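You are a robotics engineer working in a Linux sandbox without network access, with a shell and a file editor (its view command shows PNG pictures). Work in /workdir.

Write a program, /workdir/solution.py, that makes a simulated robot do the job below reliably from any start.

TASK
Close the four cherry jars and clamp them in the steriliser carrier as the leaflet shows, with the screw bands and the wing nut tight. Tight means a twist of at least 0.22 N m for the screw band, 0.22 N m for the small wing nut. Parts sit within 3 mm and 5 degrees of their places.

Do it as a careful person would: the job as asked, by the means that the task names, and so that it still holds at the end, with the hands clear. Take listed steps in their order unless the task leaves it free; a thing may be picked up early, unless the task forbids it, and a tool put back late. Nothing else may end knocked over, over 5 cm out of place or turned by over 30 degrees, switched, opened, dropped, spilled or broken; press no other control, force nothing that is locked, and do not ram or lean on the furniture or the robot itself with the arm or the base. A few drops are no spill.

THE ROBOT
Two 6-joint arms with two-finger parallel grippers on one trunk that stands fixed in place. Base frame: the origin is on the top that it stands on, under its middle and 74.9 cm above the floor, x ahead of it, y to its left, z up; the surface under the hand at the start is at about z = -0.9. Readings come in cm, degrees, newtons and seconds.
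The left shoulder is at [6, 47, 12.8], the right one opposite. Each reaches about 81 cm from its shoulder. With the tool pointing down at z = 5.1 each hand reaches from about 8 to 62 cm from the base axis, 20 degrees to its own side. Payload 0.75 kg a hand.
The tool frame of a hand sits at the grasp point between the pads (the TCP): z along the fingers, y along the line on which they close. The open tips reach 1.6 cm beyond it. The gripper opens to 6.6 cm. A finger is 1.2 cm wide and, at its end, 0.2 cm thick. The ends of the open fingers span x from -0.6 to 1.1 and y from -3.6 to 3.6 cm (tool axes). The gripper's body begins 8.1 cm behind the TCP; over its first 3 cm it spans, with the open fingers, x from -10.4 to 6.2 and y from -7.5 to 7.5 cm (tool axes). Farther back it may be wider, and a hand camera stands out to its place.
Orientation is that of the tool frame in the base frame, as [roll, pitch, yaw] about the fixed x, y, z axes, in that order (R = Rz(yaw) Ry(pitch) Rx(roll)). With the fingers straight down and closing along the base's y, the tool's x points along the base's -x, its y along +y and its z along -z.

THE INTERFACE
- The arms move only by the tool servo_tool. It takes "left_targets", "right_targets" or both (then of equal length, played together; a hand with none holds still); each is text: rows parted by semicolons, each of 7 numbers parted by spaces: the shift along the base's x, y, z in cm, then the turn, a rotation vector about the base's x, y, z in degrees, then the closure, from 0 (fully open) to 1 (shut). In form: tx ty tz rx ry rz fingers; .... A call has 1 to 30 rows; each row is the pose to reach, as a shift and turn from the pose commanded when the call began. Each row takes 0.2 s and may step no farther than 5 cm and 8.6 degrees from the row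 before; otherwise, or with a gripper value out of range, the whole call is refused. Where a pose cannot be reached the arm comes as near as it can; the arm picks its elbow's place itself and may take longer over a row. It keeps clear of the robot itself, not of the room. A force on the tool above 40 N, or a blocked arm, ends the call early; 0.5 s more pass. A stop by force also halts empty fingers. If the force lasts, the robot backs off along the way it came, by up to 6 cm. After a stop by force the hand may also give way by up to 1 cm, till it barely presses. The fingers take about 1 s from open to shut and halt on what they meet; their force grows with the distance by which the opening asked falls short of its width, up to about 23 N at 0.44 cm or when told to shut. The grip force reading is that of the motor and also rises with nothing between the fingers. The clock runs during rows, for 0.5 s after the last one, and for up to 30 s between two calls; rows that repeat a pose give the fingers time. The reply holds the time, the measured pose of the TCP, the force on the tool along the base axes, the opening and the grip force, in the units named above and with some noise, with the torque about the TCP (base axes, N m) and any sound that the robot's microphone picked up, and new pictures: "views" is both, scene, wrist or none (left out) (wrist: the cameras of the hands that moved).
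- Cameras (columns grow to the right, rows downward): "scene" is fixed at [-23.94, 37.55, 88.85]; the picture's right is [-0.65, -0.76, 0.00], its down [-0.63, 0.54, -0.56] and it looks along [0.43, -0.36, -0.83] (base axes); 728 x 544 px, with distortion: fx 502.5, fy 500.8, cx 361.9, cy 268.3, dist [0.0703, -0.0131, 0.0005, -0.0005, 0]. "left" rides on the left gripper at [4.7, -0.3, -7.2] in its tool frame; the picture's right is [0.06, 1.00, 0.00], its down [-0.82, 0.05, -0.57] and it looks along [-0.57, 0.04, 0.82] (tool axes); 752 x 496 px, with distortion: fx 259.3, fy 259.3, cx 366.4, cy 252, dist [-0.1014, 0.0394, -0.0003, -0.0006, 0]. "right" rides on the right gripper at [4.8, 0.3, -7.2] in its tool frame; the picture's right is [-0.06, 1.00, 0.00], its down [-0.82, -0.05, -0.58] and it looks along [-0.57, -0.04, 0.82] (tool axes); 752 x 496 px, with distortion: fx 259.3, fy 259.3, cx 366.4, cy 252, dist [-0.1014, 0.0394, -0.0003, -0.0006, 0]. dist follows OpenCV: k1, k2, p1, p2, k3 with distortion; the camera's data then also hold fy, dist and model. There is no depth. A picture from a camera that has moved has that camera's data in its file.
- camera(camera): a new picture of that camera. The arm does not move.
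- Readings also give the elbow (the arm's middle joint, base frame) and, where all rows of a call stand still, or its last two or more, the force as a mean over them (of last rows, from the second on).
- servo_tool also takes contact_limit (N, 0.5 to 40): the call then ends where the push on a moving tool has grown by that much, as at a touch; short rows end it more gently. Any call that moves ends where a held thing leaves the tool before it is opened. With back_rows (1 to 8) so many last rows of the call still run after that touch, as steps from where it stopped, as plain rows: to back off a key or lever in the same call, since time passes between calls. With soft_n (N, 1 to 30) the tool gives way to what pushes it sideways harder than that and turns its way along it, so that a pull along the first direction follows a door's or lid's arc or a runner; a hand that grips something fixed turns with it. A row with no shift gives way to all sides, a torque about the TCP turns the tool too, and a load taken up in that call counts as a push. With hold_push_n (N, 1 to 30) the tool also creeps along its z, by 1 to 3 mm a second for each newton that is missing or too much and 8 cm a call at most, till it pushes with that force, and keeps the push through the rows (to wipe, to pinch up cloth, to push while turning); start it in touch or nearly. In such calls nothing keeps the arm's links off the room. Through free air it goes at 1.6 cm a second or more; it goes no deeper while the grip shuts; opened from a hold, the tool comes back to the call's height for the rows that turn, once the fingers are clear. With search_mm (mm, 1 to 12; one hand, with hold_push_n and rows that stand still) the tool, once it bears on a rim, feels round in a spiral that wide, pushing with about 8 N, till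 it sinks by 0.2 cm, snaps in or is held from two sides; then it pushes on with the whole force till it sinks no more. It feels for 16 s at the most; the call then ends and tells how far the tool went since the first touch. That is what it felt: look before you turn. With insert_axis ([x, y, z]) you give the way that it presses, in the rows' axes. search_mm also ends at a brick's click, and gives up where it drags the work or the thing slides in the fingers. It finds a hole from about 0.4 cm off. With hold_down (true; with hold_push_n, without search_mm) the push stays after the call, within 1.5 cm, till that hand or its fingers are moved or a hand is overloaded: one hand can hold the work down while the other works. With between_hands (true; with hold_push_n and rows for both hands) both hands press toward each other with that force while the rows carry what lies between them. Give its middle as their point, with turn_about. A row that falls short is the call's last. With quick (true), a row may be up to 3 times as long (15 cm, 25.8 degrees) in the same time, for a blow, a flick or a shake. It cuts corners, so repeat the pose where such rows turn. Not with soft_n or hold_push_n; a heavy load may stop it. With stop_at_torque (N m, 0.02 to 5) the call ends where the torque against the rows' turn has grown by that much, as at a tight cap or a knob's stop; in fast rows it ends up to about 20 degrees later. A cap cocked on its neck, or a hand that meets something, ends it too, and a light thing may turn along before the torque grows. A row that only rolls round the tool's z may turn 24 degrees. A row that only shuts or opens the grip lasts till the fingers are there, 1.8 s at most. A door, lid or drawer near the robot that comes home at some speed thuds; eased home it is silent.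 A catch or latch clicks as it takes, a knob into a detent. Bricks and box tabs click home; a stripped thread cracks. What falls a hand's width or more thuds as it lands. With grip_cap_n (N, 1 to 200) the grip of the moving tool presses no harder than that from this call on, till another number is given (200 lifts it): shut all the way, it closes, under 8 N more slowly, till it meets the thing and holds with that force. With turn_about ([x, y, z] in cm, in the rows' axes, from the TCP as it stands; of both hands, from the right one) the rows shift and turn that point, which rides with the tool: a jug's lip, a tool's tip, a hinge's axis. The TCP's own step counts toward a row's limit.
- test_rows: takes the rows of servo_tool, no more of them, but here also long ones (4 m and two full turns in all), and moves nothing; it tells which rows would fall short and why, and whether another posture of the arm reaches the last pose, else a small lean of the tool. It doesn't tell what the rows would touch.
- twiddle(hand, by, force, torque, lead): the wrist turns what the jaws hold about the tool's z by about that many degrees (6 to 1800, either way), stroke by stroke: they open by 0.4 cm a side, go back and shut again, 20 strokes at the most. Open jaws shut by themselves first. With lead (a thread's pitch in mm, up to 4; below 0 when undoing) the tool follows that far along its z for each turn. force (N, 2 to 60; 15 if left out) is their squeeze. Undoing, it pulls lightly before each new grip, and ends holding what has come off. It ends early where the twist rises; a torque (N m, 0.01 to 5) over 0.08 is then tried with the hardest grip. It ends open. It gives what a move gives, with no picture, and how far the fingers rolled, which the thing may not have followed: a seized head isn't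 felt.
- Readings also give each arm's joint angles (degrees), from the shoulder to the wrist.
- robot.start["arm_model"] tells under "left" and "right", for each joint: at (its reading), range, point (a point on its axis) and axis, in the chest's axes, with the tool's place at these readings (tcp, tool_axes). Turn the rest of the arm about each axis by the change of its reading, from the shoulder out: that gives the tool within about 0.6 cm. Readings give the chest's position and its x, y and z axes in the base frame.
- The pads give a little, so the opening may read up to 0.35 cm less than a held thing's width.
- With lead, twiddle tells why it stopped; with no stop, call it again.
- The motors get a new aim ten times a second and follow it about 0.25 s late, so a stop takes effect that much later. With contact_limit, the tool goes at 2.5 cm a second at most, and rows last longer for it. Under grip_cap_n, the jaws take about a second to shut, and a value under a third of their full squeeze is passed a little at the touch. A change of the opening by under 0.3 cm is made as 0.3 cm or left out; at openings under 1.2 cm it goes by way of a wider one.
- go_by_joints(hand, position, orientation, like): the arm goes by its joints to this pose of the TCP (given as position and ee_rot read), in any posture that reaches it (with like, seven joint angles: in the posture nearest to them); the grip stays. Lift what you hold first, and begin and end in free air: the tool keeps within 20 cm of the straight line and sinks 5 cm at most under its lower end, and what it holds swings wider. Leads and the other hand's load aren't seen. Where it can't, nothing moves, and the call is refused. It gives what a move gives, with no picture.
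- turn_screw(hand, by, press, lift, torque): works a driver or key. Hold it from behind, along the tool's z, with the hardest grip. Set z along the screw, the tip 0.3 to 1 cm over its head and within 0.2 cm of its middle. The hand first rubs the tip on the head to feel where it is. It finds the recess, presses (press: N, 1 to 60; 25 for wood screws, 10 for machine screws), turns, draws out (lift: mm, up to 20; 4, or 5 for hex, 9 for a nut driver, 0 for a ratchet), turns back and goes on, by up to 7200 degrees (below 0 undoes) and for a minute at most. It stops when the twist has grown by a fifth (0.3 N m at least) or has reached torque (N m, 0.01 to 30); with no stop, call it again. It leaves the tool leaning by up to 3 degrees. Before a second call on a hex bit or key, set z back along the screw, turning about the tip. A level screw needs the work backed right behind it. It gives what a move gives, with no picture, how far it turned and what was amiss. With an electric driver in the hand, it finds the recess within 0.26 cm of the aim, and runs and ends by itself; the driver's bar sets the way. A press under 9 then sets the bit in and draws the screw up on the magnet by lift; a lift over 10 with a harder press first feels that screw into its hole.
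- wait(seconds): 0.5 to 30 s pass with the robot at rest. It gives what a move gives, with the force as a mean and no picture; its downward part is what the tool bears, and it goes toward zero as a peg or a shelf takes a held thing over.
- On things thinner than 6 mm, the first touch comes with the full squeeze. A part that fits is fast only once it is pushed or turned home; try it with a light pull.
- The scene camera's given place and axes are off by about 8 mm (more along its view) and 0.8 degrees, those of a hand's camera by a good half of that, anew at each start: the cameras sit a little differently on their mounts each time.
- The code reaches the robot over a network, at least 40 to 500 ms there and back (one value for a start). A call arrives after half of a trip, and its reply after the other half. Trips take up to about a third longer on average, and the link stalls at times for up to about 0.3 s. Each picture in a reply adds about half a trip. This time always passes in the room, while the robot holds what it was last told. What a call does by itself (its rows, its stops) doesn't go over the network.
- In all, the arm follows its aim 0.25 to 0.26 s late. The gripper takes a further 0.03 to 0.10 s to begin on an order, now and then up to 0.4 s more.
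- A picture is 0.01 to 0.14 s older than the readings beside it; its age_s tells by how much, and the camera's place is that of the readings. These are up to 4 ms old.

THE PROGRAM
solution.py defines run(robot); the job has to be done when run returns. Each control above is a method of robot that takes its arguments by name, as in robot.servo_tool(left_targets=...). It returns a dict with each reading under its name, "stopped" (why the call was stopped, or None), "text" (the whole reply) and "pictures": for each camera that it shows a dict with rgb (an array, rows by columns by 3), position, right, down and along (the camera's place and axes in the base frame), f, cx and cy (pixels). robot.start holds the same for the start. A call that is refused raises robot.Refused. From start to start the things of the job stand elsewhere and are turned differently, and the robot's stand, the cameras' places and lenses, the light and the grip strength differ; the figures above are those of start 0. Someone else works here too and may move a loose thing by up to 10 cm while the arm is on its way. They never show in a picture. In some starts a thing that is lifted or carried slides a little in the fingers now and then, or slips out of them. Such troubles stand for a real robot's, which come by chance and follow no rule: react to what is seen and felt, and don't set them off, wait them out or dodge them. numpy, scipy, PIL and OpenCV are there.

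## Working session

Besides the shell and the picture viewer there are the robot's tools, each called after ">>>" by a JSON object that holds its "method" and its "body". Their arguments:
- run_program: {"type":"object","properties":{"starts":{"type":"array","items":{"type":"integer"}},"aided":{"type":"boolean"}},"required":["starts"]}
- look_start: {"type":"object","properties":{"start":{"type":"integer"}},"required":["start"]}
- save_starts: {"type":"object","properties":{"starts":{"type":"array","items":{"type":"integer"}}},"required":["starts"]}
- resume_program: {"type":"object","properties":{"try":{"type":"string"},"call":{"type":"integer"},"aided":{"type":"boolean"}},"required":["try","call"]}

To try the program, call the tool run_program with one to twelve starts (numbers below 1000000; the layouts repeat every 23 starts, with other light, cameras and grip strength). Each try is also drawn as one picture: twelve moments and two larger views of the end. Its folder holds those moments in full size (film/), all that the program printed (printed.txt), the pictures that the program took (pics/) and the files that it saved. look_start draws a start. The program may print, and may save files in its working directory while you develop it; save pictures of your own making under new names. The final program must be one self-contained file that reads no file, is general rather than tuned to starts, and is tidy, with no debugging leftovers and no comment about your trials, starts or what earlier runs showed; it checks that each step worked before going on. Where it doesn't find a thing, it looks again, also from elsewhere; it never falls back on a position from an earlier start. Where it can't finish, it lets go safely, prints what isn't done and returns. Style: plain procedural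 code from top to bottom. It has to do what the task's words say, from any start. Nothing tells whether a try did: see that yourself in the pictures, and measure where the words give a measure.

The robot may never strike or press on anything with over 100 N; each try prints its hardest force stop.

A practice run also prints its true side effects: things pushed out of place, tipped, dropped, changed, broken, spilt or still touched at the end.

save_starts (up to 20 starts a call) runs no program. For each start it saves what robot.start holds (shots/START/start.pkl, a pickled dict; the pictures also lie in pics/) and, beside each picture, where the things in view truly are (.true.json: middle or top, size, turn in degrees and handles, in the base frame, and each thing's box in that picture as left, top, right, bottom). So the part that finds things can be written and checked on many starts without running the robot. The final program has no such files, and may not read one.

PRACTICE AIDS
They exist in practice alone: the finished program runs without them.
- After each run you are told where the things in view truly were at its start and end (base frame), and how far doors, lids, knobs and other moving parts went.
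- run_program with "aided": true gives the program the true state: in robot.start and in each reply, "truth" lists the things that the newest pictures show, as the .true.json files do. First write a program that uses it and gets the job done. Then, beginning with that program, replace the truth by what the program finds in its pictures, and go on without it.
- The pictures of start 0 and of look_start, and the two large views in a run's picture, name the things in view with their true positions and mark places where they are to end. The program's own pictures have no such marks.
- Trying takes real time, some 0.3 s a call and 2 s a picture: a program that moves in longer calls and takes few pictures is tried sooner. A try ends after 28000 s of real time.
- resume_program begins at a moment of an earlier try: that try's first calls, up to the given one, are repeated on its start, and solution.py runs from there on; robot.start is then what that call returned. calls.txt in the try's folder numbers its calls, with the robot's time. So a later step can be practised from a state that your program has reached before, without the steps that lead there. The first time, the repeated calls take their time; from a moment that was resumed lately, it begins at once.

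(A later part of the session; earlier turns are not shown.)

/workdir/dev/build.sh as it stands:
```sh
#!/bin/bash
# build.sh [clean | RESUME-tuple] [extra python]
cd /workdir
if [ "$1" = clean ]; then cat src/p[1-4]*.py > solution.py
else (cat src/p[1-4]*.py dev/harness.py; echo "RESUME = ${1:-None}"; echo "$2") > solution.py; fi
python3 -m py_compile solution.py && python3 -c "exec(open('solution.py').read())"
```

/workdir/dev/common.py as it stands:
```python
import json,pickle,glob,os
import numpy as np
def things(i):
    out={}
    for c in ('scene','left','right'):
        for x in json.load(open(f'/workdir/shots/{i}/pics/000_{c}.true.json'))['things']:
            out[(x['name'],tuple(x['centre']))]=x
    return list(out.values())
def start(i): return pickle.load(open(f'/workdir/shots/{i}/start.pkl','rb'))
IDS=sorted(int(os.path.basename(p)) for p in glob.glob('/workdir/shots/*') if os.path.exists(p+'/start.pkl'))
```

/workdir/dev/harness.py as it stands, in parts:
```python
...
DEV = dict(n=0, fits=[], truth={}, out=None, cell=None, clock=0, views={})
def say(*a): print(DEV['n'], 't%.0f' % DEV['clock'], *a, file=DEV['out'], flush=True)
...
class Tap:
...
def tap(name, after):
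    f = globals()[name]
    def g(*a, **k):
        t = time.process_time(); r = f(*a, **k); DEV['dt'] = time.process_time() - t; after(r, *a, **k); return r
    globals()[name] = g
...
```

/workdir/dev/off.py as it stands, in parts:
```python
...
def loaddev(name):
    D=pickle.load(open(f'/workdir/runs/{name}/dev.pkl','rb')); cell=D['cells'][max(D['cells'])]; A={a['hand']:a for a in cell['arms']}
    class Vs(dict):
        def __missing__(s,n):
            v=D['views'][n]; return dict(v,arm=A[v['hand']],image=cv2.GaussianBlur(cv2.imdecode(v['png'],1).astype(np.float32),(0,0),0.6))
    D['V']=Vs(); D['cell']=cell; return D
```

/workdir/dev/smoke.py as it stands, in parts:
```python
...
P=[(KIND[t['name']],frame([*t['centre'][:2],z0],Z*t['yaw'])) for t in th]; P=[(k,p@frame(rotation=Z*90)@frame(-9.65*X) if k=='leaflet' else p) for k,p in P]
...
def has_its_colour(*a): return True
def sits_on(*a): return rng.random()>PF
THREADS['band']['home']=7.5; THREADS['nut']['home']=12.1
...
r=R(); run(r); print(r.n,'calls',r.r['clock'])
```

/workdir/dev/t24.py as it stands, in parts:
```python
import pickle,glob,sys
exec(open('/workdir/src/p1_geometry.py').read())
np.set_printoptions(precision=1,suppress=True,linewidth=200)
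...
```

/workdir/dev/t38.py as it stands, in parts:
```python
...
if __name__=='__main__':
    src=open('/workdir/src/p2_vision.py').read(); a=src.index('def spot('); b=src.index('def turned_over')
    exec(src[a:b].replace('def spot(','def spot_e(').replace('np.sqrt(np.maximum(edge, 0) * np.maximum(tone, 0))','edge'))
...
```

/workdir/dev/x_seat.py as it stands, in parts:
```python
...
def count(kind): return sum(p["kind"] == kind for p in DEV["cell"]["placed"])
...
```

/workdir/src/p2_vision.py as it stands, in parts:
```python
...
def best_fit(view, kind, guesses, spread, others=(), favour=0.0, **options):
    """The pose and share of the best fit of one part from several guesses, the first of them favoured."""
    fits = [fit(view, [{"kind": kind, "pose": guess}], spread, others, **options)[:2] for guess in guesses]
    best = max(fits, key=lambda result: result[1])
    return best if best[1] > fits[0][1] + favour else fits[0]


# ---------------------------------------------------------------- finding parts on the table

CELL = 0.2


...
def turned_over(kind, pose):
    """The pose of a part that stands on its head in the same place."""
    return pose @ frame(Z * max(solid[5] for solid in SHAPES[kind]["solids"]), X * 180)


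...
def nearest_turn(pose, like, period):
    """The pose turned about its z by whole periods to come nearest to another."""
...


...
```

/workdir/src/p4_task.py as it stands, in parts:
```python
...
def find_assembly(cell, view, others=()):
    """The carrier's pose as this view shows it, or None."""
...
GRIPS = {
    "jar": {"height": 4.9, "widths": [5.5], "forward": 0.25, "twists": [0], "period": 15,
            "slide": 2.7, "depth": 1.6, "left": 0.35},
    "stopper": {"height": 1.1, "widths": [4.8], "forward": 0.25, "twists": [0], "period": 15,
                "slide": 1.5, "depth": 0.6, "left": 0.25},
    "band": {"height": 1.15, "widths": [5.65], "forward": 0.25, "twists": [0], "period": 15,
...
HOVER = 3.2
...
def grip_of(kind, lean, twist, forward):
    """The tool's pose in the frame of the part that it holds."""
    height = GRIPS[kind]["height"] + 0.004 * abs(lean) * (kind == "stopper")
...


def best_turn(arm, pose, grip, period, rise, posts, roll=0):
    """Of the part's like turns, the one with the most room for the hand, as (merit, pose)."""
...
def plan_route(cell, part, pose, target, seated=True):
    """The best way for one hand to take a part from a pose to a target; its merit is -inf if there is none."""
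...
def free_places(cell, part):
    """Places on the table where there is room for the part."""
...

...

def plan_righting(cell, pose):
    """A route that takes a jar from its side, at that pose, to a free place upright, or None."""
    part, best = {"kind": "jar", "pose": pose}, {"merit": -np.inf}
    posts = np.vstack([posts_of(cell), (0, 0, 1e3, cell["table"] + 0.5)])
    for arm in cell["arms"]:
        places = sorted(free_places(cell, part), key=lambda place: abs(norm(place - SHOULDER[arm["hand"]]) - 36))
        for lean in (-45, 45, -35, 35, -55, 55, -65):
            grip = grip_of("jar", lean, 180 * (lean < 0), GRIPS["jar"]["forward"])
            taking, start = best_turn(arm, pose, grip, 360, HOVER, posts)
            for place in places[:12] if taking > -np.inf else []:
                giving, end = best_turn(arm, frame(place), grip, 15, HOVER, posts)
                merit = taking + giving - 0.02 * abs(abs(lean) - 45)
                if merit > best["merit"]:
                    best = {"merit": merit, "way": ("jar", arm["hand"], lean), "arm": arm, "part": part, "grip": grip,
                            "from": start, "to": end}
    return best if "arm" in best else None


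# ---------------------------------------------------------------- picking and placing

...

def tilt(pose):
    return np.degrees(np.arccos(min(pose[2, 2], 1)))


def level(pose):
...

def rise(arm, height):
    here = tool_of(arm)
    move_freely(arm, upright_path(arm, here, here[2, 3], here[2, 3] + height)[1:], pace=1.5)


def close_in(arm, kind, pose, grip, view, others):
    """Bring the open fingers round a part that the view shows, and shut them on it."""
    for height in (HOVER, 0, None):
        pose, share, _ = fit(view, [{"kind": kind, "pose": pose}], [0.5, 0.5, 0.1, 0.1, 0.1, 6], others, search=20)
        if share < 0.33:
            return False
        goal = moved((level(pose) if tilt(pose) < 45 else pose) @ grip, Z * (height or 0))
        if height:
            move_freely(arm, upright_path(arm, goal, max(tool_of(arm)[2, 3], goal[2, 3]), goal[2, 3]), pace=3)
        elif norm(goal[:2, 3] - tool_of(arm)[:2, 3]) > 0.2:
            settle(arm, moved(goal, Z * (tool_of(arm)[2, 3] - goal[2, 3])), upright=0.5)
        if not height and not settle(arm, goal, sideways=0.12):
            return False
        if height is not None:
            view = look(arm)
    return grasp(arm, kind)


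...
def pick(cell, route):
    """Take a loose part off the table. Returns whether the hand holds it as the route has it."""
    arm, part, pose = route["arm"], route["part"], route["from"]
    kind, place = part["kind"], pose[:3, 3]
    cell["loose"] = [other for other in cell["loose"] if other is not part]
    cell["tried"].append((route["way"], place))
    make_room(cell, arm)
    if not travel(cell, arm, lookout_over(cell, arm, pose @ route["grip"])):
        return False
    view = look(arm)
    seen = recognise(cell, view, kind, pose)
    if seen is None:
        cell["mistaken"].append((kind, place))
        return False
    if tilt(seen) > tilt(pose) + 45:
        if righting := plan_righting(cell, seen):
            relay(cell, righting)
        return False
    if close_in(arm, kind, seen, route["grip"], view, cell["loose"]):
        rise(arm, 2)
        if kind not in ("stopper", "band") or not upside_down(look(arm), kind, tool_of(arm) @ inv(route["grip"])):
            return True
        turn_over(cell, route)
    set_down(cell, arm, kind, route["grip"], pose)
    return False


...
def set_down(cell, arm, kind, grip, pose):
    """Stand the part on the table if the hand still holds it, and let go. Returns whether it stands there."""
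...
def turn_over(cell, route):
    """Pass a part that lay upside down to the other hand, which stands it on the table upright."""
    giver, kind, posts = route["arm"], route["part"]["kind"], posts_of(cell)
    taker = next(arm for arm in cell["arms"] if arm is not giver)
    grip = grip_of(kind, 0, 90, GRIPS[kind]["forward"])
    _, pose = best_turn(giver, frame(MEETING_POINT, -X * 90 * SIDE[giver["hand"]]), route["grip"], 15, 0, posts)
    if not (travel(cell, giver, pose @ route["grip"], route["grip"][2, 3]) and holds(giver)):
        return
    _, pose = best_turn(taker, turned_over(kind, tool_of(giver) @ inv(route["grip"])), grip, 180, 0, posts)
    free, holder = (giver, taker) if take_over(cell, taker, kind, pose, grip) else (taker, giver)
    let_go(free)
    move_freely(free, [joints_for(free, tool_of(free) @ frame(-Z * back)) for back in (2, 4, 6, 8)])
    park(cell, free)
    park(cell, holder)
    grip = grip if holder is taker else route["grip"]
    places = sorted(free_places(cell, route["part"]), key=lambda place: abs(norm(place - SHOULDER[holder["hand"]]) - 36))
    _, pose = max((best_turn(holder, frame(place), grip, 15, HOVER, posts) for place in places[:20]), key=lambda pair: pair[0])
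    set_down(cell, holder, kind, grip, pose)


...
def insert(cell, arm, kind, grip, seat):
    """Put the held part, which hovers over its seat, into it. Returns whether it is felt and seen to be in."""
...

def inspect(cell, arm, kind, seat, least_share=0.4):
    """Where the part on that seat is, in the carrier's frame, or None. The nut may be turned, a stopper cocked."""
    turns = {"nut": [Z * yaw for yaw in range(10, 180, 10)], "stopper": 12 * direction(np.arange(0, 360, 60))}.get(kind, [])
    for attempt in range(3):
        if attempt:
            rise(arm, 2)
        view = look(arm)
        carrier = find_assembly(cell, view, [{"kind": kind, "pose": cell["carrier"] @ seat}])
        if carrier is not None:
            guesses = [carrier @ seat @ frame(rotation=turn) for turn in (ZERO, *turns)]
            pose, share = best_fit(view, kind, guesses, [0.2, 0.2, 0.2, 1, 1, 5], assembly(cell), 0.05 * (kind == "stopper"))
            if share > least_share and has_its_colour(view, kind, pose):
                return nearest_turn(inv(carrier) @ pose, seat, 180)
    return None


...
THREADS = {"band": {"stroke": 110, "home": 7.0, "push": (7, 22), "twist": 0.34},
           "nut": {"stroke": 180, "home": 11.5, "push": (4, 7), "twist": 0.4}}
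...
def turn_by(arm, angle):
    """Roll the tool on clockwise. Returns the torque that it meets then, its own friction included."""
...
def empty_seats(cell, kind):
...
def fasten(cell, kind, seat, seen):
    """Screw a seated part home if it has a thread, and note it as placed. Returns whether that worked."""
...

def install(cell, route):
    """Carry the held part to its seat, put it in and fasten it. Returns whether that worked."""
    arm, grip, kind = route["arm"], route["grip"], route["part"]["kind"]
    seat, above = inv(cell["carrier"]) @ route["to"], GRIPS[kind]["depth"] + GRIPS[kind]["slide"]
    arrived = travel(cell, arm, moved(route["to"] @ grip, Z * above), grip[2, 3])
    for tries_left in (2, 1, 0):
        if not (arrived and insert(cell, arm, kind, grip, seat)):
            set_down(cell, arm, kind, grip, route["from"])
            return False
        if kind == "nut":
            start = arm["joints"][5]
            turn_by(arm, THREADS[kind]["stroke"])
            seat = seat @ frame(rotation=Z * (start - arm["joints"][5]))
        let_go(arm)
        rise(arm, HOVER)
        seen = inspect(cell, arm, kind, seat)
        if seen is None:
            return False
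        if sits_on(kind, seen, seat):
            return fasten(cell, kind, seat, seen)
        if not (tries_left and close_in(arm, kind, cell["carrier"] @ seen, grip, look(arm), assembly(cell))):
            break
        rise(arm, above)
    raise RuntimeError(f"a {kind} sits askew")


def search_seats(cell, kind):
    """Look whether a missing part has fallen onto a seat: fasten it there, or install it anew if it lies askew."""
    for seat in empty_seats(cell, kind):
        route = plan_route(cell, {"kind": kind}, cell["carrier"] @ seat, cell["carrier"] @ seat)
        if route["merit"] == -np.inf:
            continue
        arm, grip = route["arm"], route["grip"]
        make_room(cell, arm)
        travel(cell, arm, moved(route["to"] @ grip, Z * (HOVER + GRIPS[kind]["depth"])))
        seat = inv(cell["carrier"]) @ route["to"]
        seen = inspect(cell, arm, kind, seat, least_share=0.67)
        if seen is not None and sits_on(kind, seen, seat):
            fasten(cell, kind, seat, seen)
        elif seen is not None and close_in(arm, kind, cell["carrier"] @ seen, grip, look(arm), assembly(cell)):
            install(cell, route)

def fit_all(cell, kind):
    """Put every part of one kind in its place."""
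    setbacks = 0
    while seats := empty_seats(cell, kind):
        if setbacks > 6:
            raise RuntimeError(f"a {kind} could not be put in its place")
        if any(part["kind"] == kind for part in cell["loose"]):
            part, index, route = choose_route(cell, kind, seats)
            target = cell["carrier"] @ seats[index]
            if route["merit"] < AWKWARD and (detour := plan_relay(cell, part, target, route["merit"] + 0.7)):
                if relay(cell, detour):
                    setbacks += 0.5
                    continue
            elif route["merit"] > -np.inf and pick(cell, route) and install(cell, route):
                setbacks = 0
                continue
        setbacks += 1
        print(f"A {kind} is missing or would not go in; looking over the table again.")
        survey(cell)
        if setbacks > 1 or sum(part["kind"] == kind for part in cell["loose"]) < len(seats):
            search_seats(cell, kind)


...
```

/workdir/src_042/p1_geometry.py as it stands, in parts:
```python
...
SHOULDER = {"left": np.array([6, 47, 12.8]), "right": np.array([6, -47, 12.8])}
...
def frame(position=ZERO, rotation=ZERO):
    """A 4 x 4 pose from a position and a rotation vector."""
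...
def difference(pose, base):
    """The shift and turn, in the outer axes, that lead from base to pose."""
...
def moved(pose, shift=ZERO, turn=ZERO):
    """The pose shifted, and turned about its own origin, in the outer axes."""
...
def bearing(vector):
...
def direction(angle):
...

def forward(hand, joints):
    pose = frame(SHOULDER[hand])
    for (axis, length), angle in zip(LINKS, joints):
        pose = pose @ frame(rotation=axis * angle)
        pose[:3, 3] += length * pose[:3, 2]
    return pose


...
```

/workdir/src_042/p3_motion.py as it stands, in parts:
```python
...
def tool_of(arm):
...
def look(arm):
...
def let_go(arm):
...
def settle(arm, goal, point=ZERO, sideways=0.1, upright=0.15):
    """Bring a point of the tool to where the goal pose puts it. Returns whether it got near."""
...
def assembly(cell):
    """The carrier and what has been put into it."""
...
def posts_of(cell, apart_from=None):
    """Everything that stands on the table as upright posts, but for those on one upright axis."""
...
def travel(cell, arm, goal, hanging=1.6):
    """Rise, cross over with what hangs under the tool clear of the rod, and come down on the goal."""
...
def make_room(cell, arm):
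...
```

```bash
cd /workdir; cp -r src src_044; python3 - <<'E'
p='src/p2_vision.py'; s=open(p).read()
s=s.replace('''

# ---------------------------------------------------------------- finding parts on the table
''','''

def fit_seated(view, kind, pose, others):
    """The pose and share of a part that should be at that pose; the nut may be turned, a stopper or band cocked."""
    guesses = [pose @ frame(rotation=Z * yaw) for yaw in (range(0, 180, 10) if kind == "nut" else [0])]
    flat = best_fit(view, kind, guesses, [0.2, 0.2, 0.2, 1, 1, 5], others)
    if kind not in ("stopper", "band") or flat[1] > 0.8:
        return flat
    guesses = [pose @ frame(direction(way) * 0.015 * slant, direction(way + 90) * slant)
               for slant in (12, 22, 32) for way in range(0, 360, 45)]
    cocked = best_fit(view, kind, guesses, [0.3, 0.3, 0.3, 4, 4, 5], others)
    return cocked if cocked[1] > flat[1] + 0.1 else flat


# ---------------------------------------------------------------- finding parts on the table
''')
open(p,'w').write(s)
p='src/p4_task.py'; s=open(p).read()
def swap(a,b,new):
    global s
    i=s.index(a); j=s.index(b,i); s=s[:i]+new+s[j:]
def rep(a,b):
    global s
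    assert s.count(a)==1,a; s=s.replace(a,b)
swap('def plan_righting','# ---------------------------------------------------------------- picking','''def plan_righting(cell, kind, pose):
    """A route that stands a tilted part on a free place, or None. A round one is pinched on its level diameter."""
    spec, slant = GRIPS[kind], tilt(pose)
    if kind not in ("cross", "nut"):
        pose = frame(pose[:3, 3], Z * bearing(pose[:, 2])) @ frame(rotation=Y * slant)
    part, best = {"kind": kind, "pose": pose}, {"merit": -np.inf}
    table_top = (0, 0, 1e3, cell["table"] + (0.5 if kind == "jar" else -0.5))
    posts = np.vstack([posts_of(cell, pose[:3, 3]), table_top])
    for arm in cell["arms"]:
        places = sorted(free_places(cell, part), key=lambda place: abs(norm(place - SHOULDER[arm["hand"]]) - 36))
        for side, extra in ((-1, 0), (1, 0), (-1, -10), (1, -10), (-1, 10), (1, 10), (-1, 20)):
            lean = side * (min(slant, 45) + extra)
            grip = grip_of(kind, lean, spec["twists"][0] + 180 * (side < 0), spec["forward"])
            taking, start = best_turn(arm, pose, grip, 360, HOVER, posts)
            for place in places[:12] if taking > -np.inf else []:
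                giving, end = best_turn(arm, frame(place), grip, 15, HOVER, posts)
                merit = taking + giving - 0.02 * abs(extra)
                if merit > best["merit"]:
                    best = {"merit": merit, "way": (kind, arm["hand"], lean), "arm": arm, "part": part, "grip": grip,
                            "from": start, "to": end}
    return best if "arm" in best else None


''')
rep('plan_righting(cell, seen)','plan_righting(cell, kind, seen)')
rep('goal = moved((level(pose) if tilt(pose) < 45 else pose) @ grip, Z * (height or 0))','goal = moved(pose @ grip, Z * (height or 0))')
rep('''    _, pose = best_turn(taker, turned_over(kind, tool_of(giver) @ inv(route["grip"])), grip, 180, 0, posts)
''','''    pose = turned_over(kind, tool_of(giver) @ inv(route["grip"]))
''')
swap('def inspect','def sits_on','''def inspect(cell, arm, kind, seat, least_share=0.4):
    """Where the part on that seat is, in the carrier's frame, or None."""
    for attempt in range(3):
        if attempt:
            rise(arm, 2)
        view = look(arm)
        carrier = find_assembly(cell, view, [{"kind": kind, "pose": cell["carrier"] @ seat}])
        if carrier is not None:
            pose, share = fit_seated(view, kind, carrier @ seat, assembly(cell))
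            if share > least_share and has_its_colour(view, kind, pose):
                return nearest_turn(inv(carrier) @ pose, seat, 180)
    return None


''')
swap('def install','def fit_all','''def install(cell, route):
    """Carry the held part to its seat, put it in and fasten it. Returns whether that worked."""
    arm, grip, kind = route["arm"], route["grip"], route["part"]["kind"]
    seat, above = inv(cell["carrier"]) @ route["to"], GRIPS[kind]["depth"] + GRIPS[kind]["slide"]
    if not (travel(cell, arm, moved(route["to"] @ grip, Z * above), grip[2, 3]) and insert(cell, arm, kind, grip, seat)):
        set_down(cell, arm, kind, grip, route["from"])
        return False
    if kind == "nut":
        start = arm["joints"][5]
        turn_by(arm, THREADS[kind]["stroke"])
        seat = seat @ frame(rotation=Z * (start - arm["joints"][5]))
    let_go(arm)
    rise(arm, HOVER)
    seen = inspect(cell, arm, kind, seat)
    return seen is not None and sits_on(kind, seen, seat) and fasten(cell, kind, seat, seen)


def take_off(cell, kind, pose):
    """Take a part that lies askew on its seat back to the table."""
    if route := plan_righting(cell, kind, pose):
        arm, grip = route["arm"], route["grip"]
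        make_room(cell, arm)
        travel(cell, arm, moved(route["from"] @ grip, Z * (HOVER + 1)))
        if close_in(arm, kind, route["from"], grip, look(arm), assembly(cell)):
            set_down(cell, arm, kind, grip, route["to"])


def search_seats(cell, kind):
    """Look whether a missing part lies on a seat: fasten it there, or take it off if it is askew."""
    for seat in empty_seats(cell, kind):
        route = plan_route(cell, {"kind": kind}, cell["carrier"] @ seat, cell["carrier"] @ seat)
        if route["merit"] == -np.inf:
            continue
        arm, seat = route["arm"], inv(cell["carrier"]) @ route["to"]
        make_room(cell, arm)
        travel(cell, arm, moved(route["to"] @ route["grip"], Z * (HOVER + GRIPS[kind]["depth"])))
        seen = inspect(cell, arm, kind, seat, least_share=0.67)
        if seen is not None and sits_on(kind, seen, seat):
            fasten(cell, kind, seat, seen)
        elif seen is not None:
            take_off(cell, kind, cell["carrier"] @ seen)


''')
i=s.index('def tilt(pose)'); j=s.index('def rise(arm'); helpers=s[i:j]; s=s[:i]+s[j:]
open(p,'w').write(s)
p='src/p1_geometry.py'; s=open(p).read(); rep('def forward(hand',helpers+'def forward(hand'); open(p,'w').write(s)
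E
dev/build.sh clean; cd dev; cat > t67.py <<'E'
from off import *
import glob, collections
for f in ("p3_motion","p4_task"): exec(open(f"/workdir/src/{f}.py").read())
from multiprocessing import Pool
def work(run):
    C=collections.Counter()
    try: D=loaddev(run)
    except FileNotFoundError: return C
    planned=set()
    for f in D['fits']:
        kind=f['parts'][0]['kind']
        if not f['where'].endswith('inspect') or len(f['parts'])>1 or kind not in('stopper','band'): continue
        v=D['V'][f['n']]; g=f['parts'][0]['pose']
        t=[t for t in v['truth'] if kind in t['name'] and norm(t['centre'][:2]-g[:2,3])<2.5]
        cls='empty' if not t else 'seated' if t[0]['tilt']<5 else 'cocked'
        p,s=fit_seated(v,kind,g,f['others']); ok=s>(0.67 if 'search_seats>inspect' in f['where'] else .4) and has_its_colour(v,kind,p)
        res='none' if not ok else 'sits' if sits_on(kind,p,g) else 'askew'
        C[kind,cls,res]+=1
        if cls=='seated' and res=='askew': print(run,f['n'],kind,difference(p,g),s)
        if res=='askew' and kind not in planned:
            planned.add(kind); cell=D['cells'][max(n for n in D['cells'] if n<=f['n'])]; t0=time.process_time(); r=plan_righting(cell,kind,p)
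            print(run,kind,'tilt %.0f'%tilt(p),r and (r['way'],round(r['merit'],2),r['to'][:3,3]),'cpu %.1f'%(time.process_time()-t0))
    return C
with Pool(2) as P: C=sum(P.map(work,[r.split('/')[-1] for r in sorted(glob.glob('../runs/04[0-4]_*')+glob.glob('../runs/032_*'))],1),collections.Counter())
for k in sorted(C): print(k,C[k])
E
OMP_NUM_THREADS=1 timeout 400 python3 -u t67.py;  OMP_NUM_THREADS=1 timeout 170 python3 smoke.py 3 0.0 2>&1 | tail -3
```

```text
041_start39 stopper tilt 12 (('stopper', 'right', -22.306479121059024), 1.84, array([ 34.  , -30.  ,  -0.66])) cpu 3.7
041_start41 stopper tilt 7 (('stopper', 'left', 7.470529700720293), 2.3, array([28.  , 22.  , -0.64])) cpu 2.7
041_start41 band tilt 33 (('band', 'left', 33.493559361465266), 1.84, array([30.  , 24.  , -0.64])) cpu 2.2
043_start41 stopper tilt 15 (('stopper', 'left', 5.473227778750617), 2.09, array([28.  , 22.  , -0.61])) cpu 2.4
044_start36 stopper tilt 14 (('stopper', 'left', -4.400726877934179), 2.22, array([30.  , 26.  , -1.04])) cpu 2.7
044_start39 stopper tilt 11 (('stopper', 'left', -10.565448060682321), 1.28, array([20.  , 18.  , -0.61])) cpu 2.7
044_start48 band tilt 35 None cpu 0.0
('band', 'cocked', 'askew') 41
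('band', 'cocked', 'none') 1
('band', 'empty', 'none') 93
('band', 'seated', 'none') 7
('band', 'seated', 'sits') 738
('stopper', 'cocked', 'askew') 17
('stopper', 'cocked', 'none') 4
('stopper', 'empty', 'none') 72
('stopper', 'seated', 'sits') 107
A nut is tight at 0.43 N m.
Done: the jars are closed and clamped.
541 calls 678.8000000000067
```

```bash
cd /workdir/dev; (OMP_NUM_THREADS=1 timeout 560 python3 smoke.py 4 0.04 2>&1 | sort | uniq -c | tail -12) & (OMP_NUM_THREADS=1 timeout 560 python3 smoke.py 6 0.08 2>&1 | sort | uniq -c| tail -12); wait
```

```text
      1 673 calls 886.0000000000124
      1 A band is missing or would not go in; looking over the table again.
      4 A band is tight at 0.47 N m.
      2 A jar is missing or would not go in; looking over the table again.
      1 A nut is tight at 0.43 N m.
      2 A stopper is missing or would not go in; looking over the table again.
      1 Done: the jars are closed and clamped.
      1 788 calls 1017.2000000000191
      2 A band is missing or would not go in; looking over the table again.
      4 A band is tight at 0.47 N m.
      1 A cross is missing or would not go in; looking over the table again.
      2 A jar is missing or would not go in; looking over the table again.
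      2 A nut is missing or would not go in; looking over the table again.
      1 A nut is tight at 0.43 N m.
      1 Done: the jars are closed and clamped.
```

```bash
cd /workdir; cat > dev/x_seat3.py <<'E'
real_install = install
def once(key):
    if key in DEV: return False
    DEV[key] = 1; say("!! STAGE", key); return True
def count(kind): return sum(p["kind"] == kind for p in DEV["cell"]["placed"])
tap('plan_righting', lambda r, cell, kind, pose: say('RIGHTING', kind, 'tilt %.0f' % tilt(pose), r and (r['way'], r['merit'])))
def install(cell, route):
    arm, grip, kind = route["arm"], route["grip"], route["part"]["kind"]
    if kind in ("stopper", "band") and count(kind) in (0, 1, 3) and once("drop%s%d" % (kind, count(kind))):
        goal = moved(route["to"] @ grip, Z * (GRIPS[kind]["depth"] + 1.2) + 0.45 * direction(DEV['n'] * 77.0))
        travel(cell, arm, goal, grip[2, 3]); settle(arm, goal)
        let_go(arm); return False
    return real_install(cell, route)
E
dev/build.sh None "$(cat dev/x_seat3.py)"
```

```text
(no output)
```

>>> {"method": "run_program", "body": {"starts": [36,39,48,41], "aided": true}}

```text
start 36: the program ran to its end; ended at 702 s after 394 calls; force stops 1, the hardest at 40 N; side effects: none; picture: runs/045_start36/film.png
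truly, at the start (base frame, cm): small cherry jar middle [49.5, 0.4, 2.8], turned 106.0 degrees; glass stopper middle [43.7, -18.8, 0.1], turned -171.0 degrees; small cherry jar middle [28.7, 48.1, 2.8], turned 86.0 degrees; glass stopper middle [34.4, -13.1, 0.1], turned -64.0 degrees; small cherry jar middle [25.9, 16.7, 2.8], turned 3.0 degrees; glass stopper middle [51.8, -29.9, 0.1], turned 140.0 degrees; small cherry jar middle [4.9, 27.8, 2.8], turned 178.0 degrees; glass stopper middle [32.6, -24.0, 0.1], turned -80.0 degrees; hold-down cross middle [40.7, 25.8, 0.3], turned -94.0 degrees; screw band middle [23.1, -31.6, 0.0], turned -113.0 degrees; screw band middle [41.1, -35.3, 0.0], turned 83.0 degrees; screw band middle [7.5, -17.3, 0.0], turned -166.0 degrees; screw band middle [24.4, -17.1, 0.0], turned 108.0 degrees; small wing nut middle [18.1, 19.4, 0.1], turned -109.0 degrees; steriliser carrier middle [29.0, 2.0, 5.4], turned -84.0 degrees; leaflet middle [68.1, 15.7, 12.4], turned -82.0 degrees
truly, at the end (base frame, cm): small cherry jar middle [33.7, -1.8, 3.6], turned -173.0 degrees; glass stopper middle [33.3, -1.9, 7.9], turned -107.0 degrees; small cherry jar middle [32.6, 6.7, 3.6], turned 92.0 degrees; glass stopper middle [34.0, -13.6, 0.1], turned -61.0 degrees; small cherry jar middle [24.4, 5.8, 3.6], turned -5.0 degrees; glass stopper middle [51.8, -29.9, 0.1], turned 140.0 degrees; small cherry jar middle [25.4, -2.6, 3.6], turned -175.0 degrees; glass stopper middle [25.4, -2.6, 7.7], turned 11.0 degrees; hold-down cross middle [40.7, 25.8, 0.3], turned -94.0 degrees; screw band middle [23.1, -31.7, 0.0], turned -112.0 degrees; screw band middle [41.1, -35.3, 0.0], turned 83.0 degrees; screw band middle [7.5, -17.3, 0.0],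 turned -166.0 degrees; screw band middle [22.0, -26.0, 0.0], turned 95.0 degrees; small wing nut middle [18.1, 19.4, 0.1], turned -109.0 degrees; steriliser carrier middle [29.0, 2.0, 5.4], turned -84.0 degrees; leaflet middle [68.1, 15.7, 12.4], turned -82.0 degrees
A stopper is missing or would not go in; looking over the table again.
The right arm halted: stopped in row 6 (right hand): the force on the tool passed its limit at 40 N (the readings are from after the stop); the commanded pose is now the measured one
A stopper is missing or would not go in; looking over the table again.
A stopper is missing or would not go in; looking over the table again.
f route := plan_righting(cell, kind, pose):
                ~~~~~~~~~~~~~^^^^^^^^^^^^^^^^^^
  File "solution.py", line 1406, in g
    t = time.process_time(); r = f(*a, **k); DEV['dt'] = time.process_time() - t; after(r, *a, **k); return r
                                 ~^^^^^^^^^
  File "solution.py", line 1406, in g
    t = time.process_time(); r = f(*a, **k); DEV['dt'] = time.process_time() - t; after(r, *a, **k); return r
                                                                                  ~~~~~^^^^^^^^^^^^
TypeError: <lambda>() takes 3 positional arguments but 4 were given

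start 39: the program ran to its end; ended at 374 s after 205 calls; force stops 0; side effects: none; picture: runs/045_start39/film.png
truly, at the start (base frame, cm): small cherry jar middle [23.6, 15.2, 3.1], turned -86.0 degrees; glass stopper middle [21.5, -39.9, 0.5], turned -1.0 degrees; small cherry jar middle [6.7, 8.9, 3.1], turned 39.0 degrees; glass stopper middle [32.1, -20.2, 0.5], turned 130.0 degrees; small cherry jar middle [53.1, 21.0, 3.1], turned -16.0 degrees; glass stopper middle [23.6, -21.4, 0.5], turned 168.0 degrees; small cherry jar middle [22.7, 24.7, 3.1], turned -150.0 degrees; glass stopper middle [31.3, -31.0, 0.5], turned 38.0 degrees; hold-down cross middle [36.4, 19.7, 0.6], turned 85.0 degrees; screw band middle [12.0, -28.3, 0.3], turned -153.0 degrees; screw band middle [11.4, -12.5, 0.3], turned -81.0 degrees; screw band middle [45.6, -10.1, 0.3], turned -114.0 degrees; screw band middle [51.1, -22.8, 0.3], turned -104.0 degrees; small wing nut middle [14.0, 20.3, 0.4], turned 72.0 degrees; steriliser carrier middle [28.4, -3.2, 5.8], turned -94.0 degrees; leaflet middle [72.2, 4.6, 12.8], turned -89.0 degrees
truly, at the end (base frame, cm): small cherry jar middle [24.5, 1.3, 3.9], turned -90.0 degrees; glass stopper middle [21.5, -39.9, 0.5], turned -1.0 degrees; small cherry jar middle [32.2, -7.8, 3.9], turned -11.0 degrees; glass stopper middle [24.0, -7.3, 8.2], turned 150.0 degrees; small cherry jar middle [32.8, 0.8, 3.9], turned 10.0 degrees; glass stopper middle [23.6, -21.4, 0.5], turned 168.0 degrees; small cherry jar middle [23.9, -7.0, 3.9], turned -50.0 degrees; glass stopper middle [31.3, -31.0, 0.5], turned 38.0 degrees; hold-down cross middle [36.4, 19.7, 0.6], turned 85.0 degrees; screw band middle [12.0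, -28.3, 0.3], turned -153.0 degrees; screw band middle [11.4, -12.5, 0.3], turned -81.0 degrees; screw band middle [45.6, -10.1, 0.3], turned -114.0 degrees; screw band middle [51.1, -22.8, 0.3], turned -104.0 degrees; small wing nut middle [14.0, 20.3, 0.4], turned 72.0 degrees; steriliser carrier middle [28.4, -3.2, 5.8], turned -94.0 degrees
A stopper is missing or would not go in; looking over the table again.
f route := plan_righting(cell, kind, pose):
                ~~~~~~~~~~~~~^^^^^^^^^^^^^^^^^^
  File "solution.py", line 1406, in g
    t = time.process_time(); r = f(*a, **k); DEV['dt'] = time.process_time() - t; after(r, *a, **k); return r
                                 ~^^^^^^^^^
  File "solution.py", line 1406, in g
    t = time.process_time(); r = f(*a, **k); DEV['dt'] = time.process_time() - t; after(r, *a, **k); return r
                                                                                  ~~~~~^^^^^^^^^^^^
TypeError: <lambda>() takes 3 positional arguments but 4 were given

start 48: the program ran to its end; ended at 355 s after 196 calls; force stops 0; side effects: none; picture: runs/045_start48/film.png
truly, at the start (base frame, cm): small cherry jar middle [10.0, 2.8, 2.7], turned 47.0 degrees; glass stopper middle [35.1, -32.0, 0.1], turned 61.0 degrees; small cherry jar middle [31.4, 42.1, 2.7], turned -173.0 degrees; glass stopper middle [3.2, -17.0, 0.1], turned -136.0 degrees; small cherry jar middle [48.8, 5.1, 2.7], turned 122.0 degrees; glass stopper middle [59.3, 7.7, 0.1], turned -61.0 degrees; small cherry jar middle [20.8, 21.0, 2.7], turned -24.0 degrees; glass stopper middle [53.4, -26.0, 0.1], turned 175.0 degrees; hold-down cross middle [53.8, 26.4, 0.2], turned 95.0 degrees; screw band middle [26.9, -21.7, -0.1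], turned 75.0 degrees; screw band middle [16.0, -27.3, -0.1], turned -124.0 degrees; screw band middle [39.2, -10.6, -0.1], turned -157.0 degrees; screw band middle [43.5, -25.4, -0.1], turned 164.0 degrees; small wing nut middle [38.7, 23.3, 0.0], turned 136.0 degrees; steriliser carrier middle [31.0, 5.1, 5.4], turned -87.0 degrees; leaflet middle [75.1, 17.7, 12.4], turned -85.0 degrees
truly, at the end (base frame, cm): small cherry jar middle [34.8, 9.6, 3.5], turned 110.0 degrees; glass stopper middle [35.1, -32.0, 0.1], turned 61.0 degrees; small cherry jar middle [27.0, 0.7, 3.5], turned 108.0 degrees; glass stopper middle [27.0, 0.4, 7.9], turned -177.0 degrees; small cherry jar middle [26.5, 9.1, 3.5], turned 111.0 degrees; glass stopper middle [59.3, 7.7, 0.1], turned -61.0 degrees; small cherry jar middle [35.3, 1.2, 3.5], turned 39.0 degrees; glass stopper middle [53.4, -26.0, 0.1], turned 175.0 degrees; hold-down cross middle [53.8, 26.4, 0.2], turned 95.0 degrees; screw band middle [26.9, -21.7, -0.1], turned 75.0 degrees; screw band middle [16.0, -27.3, -0.1], turned -124.0 degrees; screw band middle [39.2, -10.6, -0.1], turned -157.0 degrees; screw band middle [43.5, -25.4, -0.1], turned 164.0 degrees; small wing nut middle [38.7, 23.3, 0.0], turned 136.0 degrees; steriliser carrier middle [31.0, 5.1, 5.4], turned -87.0 degrees
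A stopper is missing or would not go in; looking over the table again.
f route := plan_righting(cell, kind, pose):
                ~~~~~~~~~~~~~^^^^^^^^^^^^^^^^^^
  File "solution.py", line 1406, in g
    t = time.process_time(); r = f(*a, **k); DEV['dt'] = time.process_time() - t; after(r, *a, **k); return r
                                 ~^^^^^^^^^
  File "solution.py", line 1406, in g
    t = time.process_time(); r = f(*a, **k); DEV['dt'] = time.process_time() - t; after(r, *a, **k); return r
                                                                                  ~~~~~^^^^^^^^^^^^
TypeError: <lambda>() takes 3 positional arguments but 4 were given

start 41: the program ran to its end; ended at 525 s after 300 calls; force stops 0; side effects: none; picture: runs/045_start41/film.png
truly, at the start (base frame, cm): small cherry jar middle [32.3, 21.2, 3.2], turned -171.0 degrees; glass stopper middle [10.9, -2.4, 0.5], turned -101.0 degrees; small cherry jar middle [9.4, 12.7, 3.2], turned 117.0 degrees; glass stopper middle [36.4, -17.3, 0.5], turned 119.0 degrees; small cherry jar middle [36.8, 50.5, 3.2], turned 142.0 degrees; glass stopper middle [54.4, 15.6, 0.5], turned -144.0 degrees; small cherry jar middle [18.2, 34.7, 3.2], turned 23.0 degrees; glass stopper middle [54.7, -20.9, 0.5], turned -176.0 degrees; hold-down cross middle [49.5, 37.1, 0.7], turned -91.0 degrees; screw band middle [26.8, -23.2, 0.4], turned 90.0 degrees; screw band middle [28.7, -37.5, 0.4], turned -74.0 degrees; screw band middle [13.8, -17.2, 0.4], turned -7.0 degrees; screw band middle [47.0, -13.0, 0.4], turned -2.0 degrees; small wing nut middle [23.5, 49.8, 0.5], turned 71.0 degrees; steriliser carrier middle [31.6, 4.5, 5.9], turned -91.0 degrees; leaflet middle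 [73.5, 6.6, 12.9], turned -91.0 degrees
truly, at the end (base frame, cm): small cherry jar middle [27.4, 0.4, 4.0], turned 143.0 degrees; glass stopper middle [10.9, -2.4, 0.5], turned -101.0 degrees; small cherry jar middle [36.0, 8.6, 4.0], turned -169.0 degrees; glass stopper middle [36.4, -17.3, 0.5], turned 119.0 degrees; small cherry jar middle [27.5, 8.9, 4.0], turned 66.0 degrees; glass stopper middle [27.3, 9.0, 8.3], turned 179.0 degrees; small cherry jar middle [35.8, 0.3, 4.0], turned -23.0 degrees; glass stopper middle [27.4, 0.3, 8.0], turned -150.0 degrees; hold-down cross middle [49.5, 37.1, 0.7], turned -91.0 degrees; screw band middle [26.8, -23.2, 0.4], turned 90.0 degrees; screw band middle [28.7, -37.5, 0.4], turned -74.0 degrees; screw band middle [13.8, -17.2, 0.4], turned -7.0 degrees; screw band middle [47.0, -13.0, 0.4], turned -2.0 degrees; small wing nut middle [23.5, 49.8, 0.5], turned 71.0 degrees; steriliser carrier middle [31.6, 4.5, 5.9], turned -91.0 degrees
A stopper is missing or would not go in; looking over the table again.
A stopper is missing or would not go in; looking over the table again.
A stopper is missing or would not go in; looking over the table again.
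f route := plan_righting(cell, kind, pose):
                ~~~~~~~~~~~~~^^^^^^^^^^^^^^^^^^
  File "solution.py", line 1406, in g
    t = time.process_time(); r = f(*a, **k); DEV['dt'] = time.process_time() - t; after(r, *a, **k); return r
                                 ~^^^^^^^^^
  File "solution.py", line 1406, in g
    t = time.process_time(); r = f(*a, **k); DEV['dt'] = time.process_time() - t; after(r, *a, **k); return r
                                                                                  ~~~~~^^^^^^^^^^^^
TypeError: <lambda>() takes 3 positional arguments but 4 were given
```

```bash
cd /workdir; grep -o "tap('plan_righting'.\{0,200\}" dev/harness.py; n=$(grep -n 'force on the' runs/045_start36/trace.txt | head -1 | cut -d: -f1); sed -n "$((n-8)),$((n+24))p" runs/045_start36/trace.txt | cut -c1-180; grep -n 'INSPECT stopper\|fit search_seats>inspect stopper' runs/045_start36/trace.txt | cut -c1-190; grep PARTS runs/045_start36/trace.txt | cut -c1-420
```

```text
tap('plan_righting', lambda r, cell, pose: say('RIGHTING', pose[:3, 3], r and (r['way'], r['merit'], r['to'][:2, 3])))
231 t428   . r insert>dab>settle 2 [26.14 -2.97 11.57] tl [3.3 6.6] q5 0.3 F [2.7, -2.3, 15.8] Tz 0.0 w 4.82 33.1  
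232 t430   . r insert>dab>settle 2 [26.08 -2.94 11.55] tl [3.1 6.5] q5 0.4 F [3.7, -0.6, 19.8] Tz 0.12 w 4.82 32.9  
233 t431   . r insert>dab>settle 2 [26.09 -2.91 11.53] tl [3.2 6.6] q5 0.5 F [5.7, 2.3, 24.3] Tz -0.07 w 4.82 32.3  
234 t432   . r insert>dab>settle 2 [26.04 -2.91 11.53] tl [3.  6.6] q5 0.1 F [4.6, -1.5, 25.7] Tz -0.04 w 4.82 32.5  
235 t433   . r insert>dab>settle 2 [26.04 -2.9  11.51] tl [3.  6.6] q5 0.2 F [5.9, -0.3, 29.0] Tz 0.1 w 4.82 33.3  
236 t434   . r insert>dab>settle 2 [26.02 -2.9  11.49] tl [3.2 6.5] q5 0.4 F [6.1, -2.5, 30.9] Tz 0.06 w 4.82 32.8  
237 t435   . r insert>dab>settle 2 [25.96 -2.92 11.49] tl [3.1 6.2] q5 0.4 F [5.1, -0.4, 27.5] Tz 0.02 w 4.82 32.8  
237 t435 !! settle failed insert>dab
238 t437   . r insert>dab 8 [25.99 -2.83 11.31] tl [3.1 6.6] q5 0.2 F [-0.9, 0.2, 1.7] Tz 0.05 w 4.8 32.9 stopped in row 6 (right hand): the force on the tool passed its limit at 4
238 t437 !! insert>dab stopped in row 6 (right hand): the force on the tool passed its limit at 40 N (the readings are from after the stop); the commanded pose is now the measured 
238 t437 DAB False
239 t438   . r insert>look_at_held>look 1 [25.99 -2.83 11.31] tl [3.1 6.6] q5 0.2 F [0.0, -0.9, 2.2] Tz 0.04 w 4.8 33.1  
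239 t438  fit insert>look_at_held>in_hand stopper [25.88 -3.    8.38] yaw 65 d [-0.03 -0.09  0.06 -1.26  0.73 -0.39] share 0.53 TRUE [25.1, -3.0] 6.1 yaw -54.0 tilt 15
239 t438  fit insert>look_at_held>find_assembly carrier [29.34  1.52 -0.93] yaw 6 d [-0.04  0.02  0.08  0.06 -0.07 -0.31] share 0.66 TRUE [29.0, 2.0] -0.8 yaw -84.0 tilt 0
240 t440   . r insert>dab>settle 2 [26.   -2.85 11.31] tl [3.6 7.5] q5 0.3 F [3.5, 6.2, 4.7] Tz 0.08 w 4.8 33.0  
241 t441   . r insert>dab>settle 2 [26.   -2.84 11.29] tl [4.  7.9] q5 0.8 F [3.5, 2.4, 11.5] Tz 0.07 w 4.8 32.4  
242 t442   . r insert>dab>settle 2 [25.96 -2.9  11.31] tl [4.  7.7] q5 0.6 F [2.5, 1.3, 11.6] Tz -0.07 w 4.8 32.9  
243 t443   . r insert>dab>settle 2 [25.85 -2.98 11.36] tl [3.6 7.4] q5 0.3 F [2.5, 1.5, 6.4] Tz -0.08 w 4.8 32.7  
244 t444   . r insert>dab>settle 2 [25.84 -2.88 11.33] tl [3.6 7.6] q5 0.4 F [3.7, 0.9, 14.9] Tz 0.09 w 4.8 33.4  
245 t446   . r insert>dab 9 [25.98 -2.24 11.08] tl [4.1 9.9] q5 -0.1 F [3.8, 4.1, 29.1] Tz -0.02 w 4.8 32.6  
246 t448   . r insert>dab 4 [25.61 -2.9  11.23] tl [2.6 6.9] q5 0.0 F [3.8, 3.5, 10.8] Tz 0.05 w 4.8 32.4  
247 t450   . r insert>dab 8 [25.95 -2.35 10.9 ] tl [3.8 9.2] q5 0.3 F [6.3, 8.3, 23.3] Tz 0.0 w 4.78 31.9  
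248 t452   . r insert>dab 4 [25.11 -3.59 11.16] tl [2.1 5. ] q5 0.6 F [2.3, 1.9, 6.8] Tz 0.1 w 4.78 32.6  
249 t455   . r insert>dab 9 [25.44 -2.79 10.89] tl [3.1 7.5] q5 0.3 F [2.9, 6.9, 23.1] Tz -0.05 w 4.78 31.6  
250 t456   . r insert>dab 4 [25.16 -3.6  11.09] tl [2.2 4.9] q5 0.3 F [1.3, 2.0, 4.0] Tz 0.01 w 4.78 32.2  
250 t456 DAB False
251 t457   . r insert>look_at_held>look 1 [25.16 -3.63 11.09] tl [2.2 4.7] q5 0.4 F [0.9, 2.7, 5.4] Tz 0.01 w 4.78 32.1  
251 t457  fit insert>look_at_held>in_hand stopper [24.83 -4.2   8.62] yaw 66 d [ -0.19  -0.34   0.46 -27.1   11.98   0.57] share 0.77 TRUE [24.1, -4.9] 5.8 yaw -49.0 tilt 34
251 t457  fit insert>look_at_held>find_assembly carrier [29.33  1.52 -0.89] yaw 6 d [-0.01 -0.    0.12 -0.02 -0.01 -0.09] share 0.59 TRUE [29.0, 2.0] -0.8 yaw -84.0 tilt 0
251 t457 INSERT False
252 t460   . r set_down>travel 9 [ 33.5  -13.46   2.95] tl [-1.9 -1.4] q5 4.0 F [-0.1, 0.8, 1.5] Tz 0.01 w 4.78 31.8  
253 t461   . r set_down>settle 2 [ 34.18 -13.28   2.65] tl [-0.7 -0.5] q5 4.4 F [-4.7, -3.9, 7.0] Tz 0.11 w 4.78 32.1  
254 t462   . r set_down>settle 2 [ 35.35 -13.73   2.64] tl [0.3 0.2] q5 3.7 F [-0.4, 0.2, -1.4] Tz -0.03 w 4.78 31.4  
283:197 t371 INSPECT stopper None
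299:203 t381 INSPECT stopper None
316:210 t395 INSPECT stopper None
332:216 t404 INSPECT stopper None
437:293 t530 INSPECT stopper None
453:299 t539 INSPECT stopper None
470:306 t554 INSPECT stopper None
486:312 t563 INSPECT stopper None
524:335 t600 INSPECT stopper (array([-4.11, -4.18,  7.42]), array([ 0.09,  0.02,  0.02,  0.3 , -0.15, -0.01]))
591:385 t684 INSPECT stopper None
607:391 t694 INSPECT stopper None
614:394 t702 INSPECT stopper (array([ 3.64, -4.34,  7.66]), array([-0.56, -0.14,  0.26,  0.8 , 14.31, -0.16]))
50 t100 PARTS cpu 10.0 [('leaflet', 59.2, 14.2), ('stopper', 34.6, -13.6), ('stopper', 32.8, -24.6), ('stopper', 44.0, -19.4), ('stopper', 52.0, -30.6), ('cross', 41.2, 25.2), ('jar', 29.4, 47.8), ('jar', 26.4, 16.2), ('jar', 48.4, 0.0), ('jar', 6.2, 28.2), ('band', 7.8, -17.6), ('band', 24.6, -17.6), ('band', 41.4, -35.8), ('band', 23.4, -32.0), ('nut', 18.6, 19.0)]
191 t354 PARTS cpu 7.0 [('leaflet', 59.2, 14.2), ('stopper', 34.6, -13.6), ('stopper', 44.0, -19.4), ('stopper', 52.0, -30.6), ('cross', 41.2, 25.2), ('band', 41.4, -35.8), ('band', 24.6, -17.6), ('band', 7.8, -17.6), ('band', 23.4, -32.2), ('nut', 18.6, 19.0)]
287 t513 PARTS cpu 7.0 [('leaflet', 59.2, 14.0), ('stopper', 34.4, -14.2), ('stopper', 26.0, -16.6), ('stopper', 44.0, -19.4), ('stopper', 52.0, -30.4), ('cross', 41.2, 25.2), ('band', 7.8, -17.6), ('band', 22.2, -26.4), ('band', 41.4, -35.8), ('band', 23.4, -32.2), ('nut', 18.6, 18.8)]
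379 t667 PARTS cpu 7.1 [('leaflet', 59.2, 14.2), ('stopper', 52.0, -30.6), ('stopper', 34.4, -14.2), ('cross', 41.2, 25.2), ('band', 7.8, -17.6), ('band', 22.2, -26.4), ('band', 41.4, -35.8), ('band', 23.4, -32.2), ('nut', 18.6, 19.0)]
```

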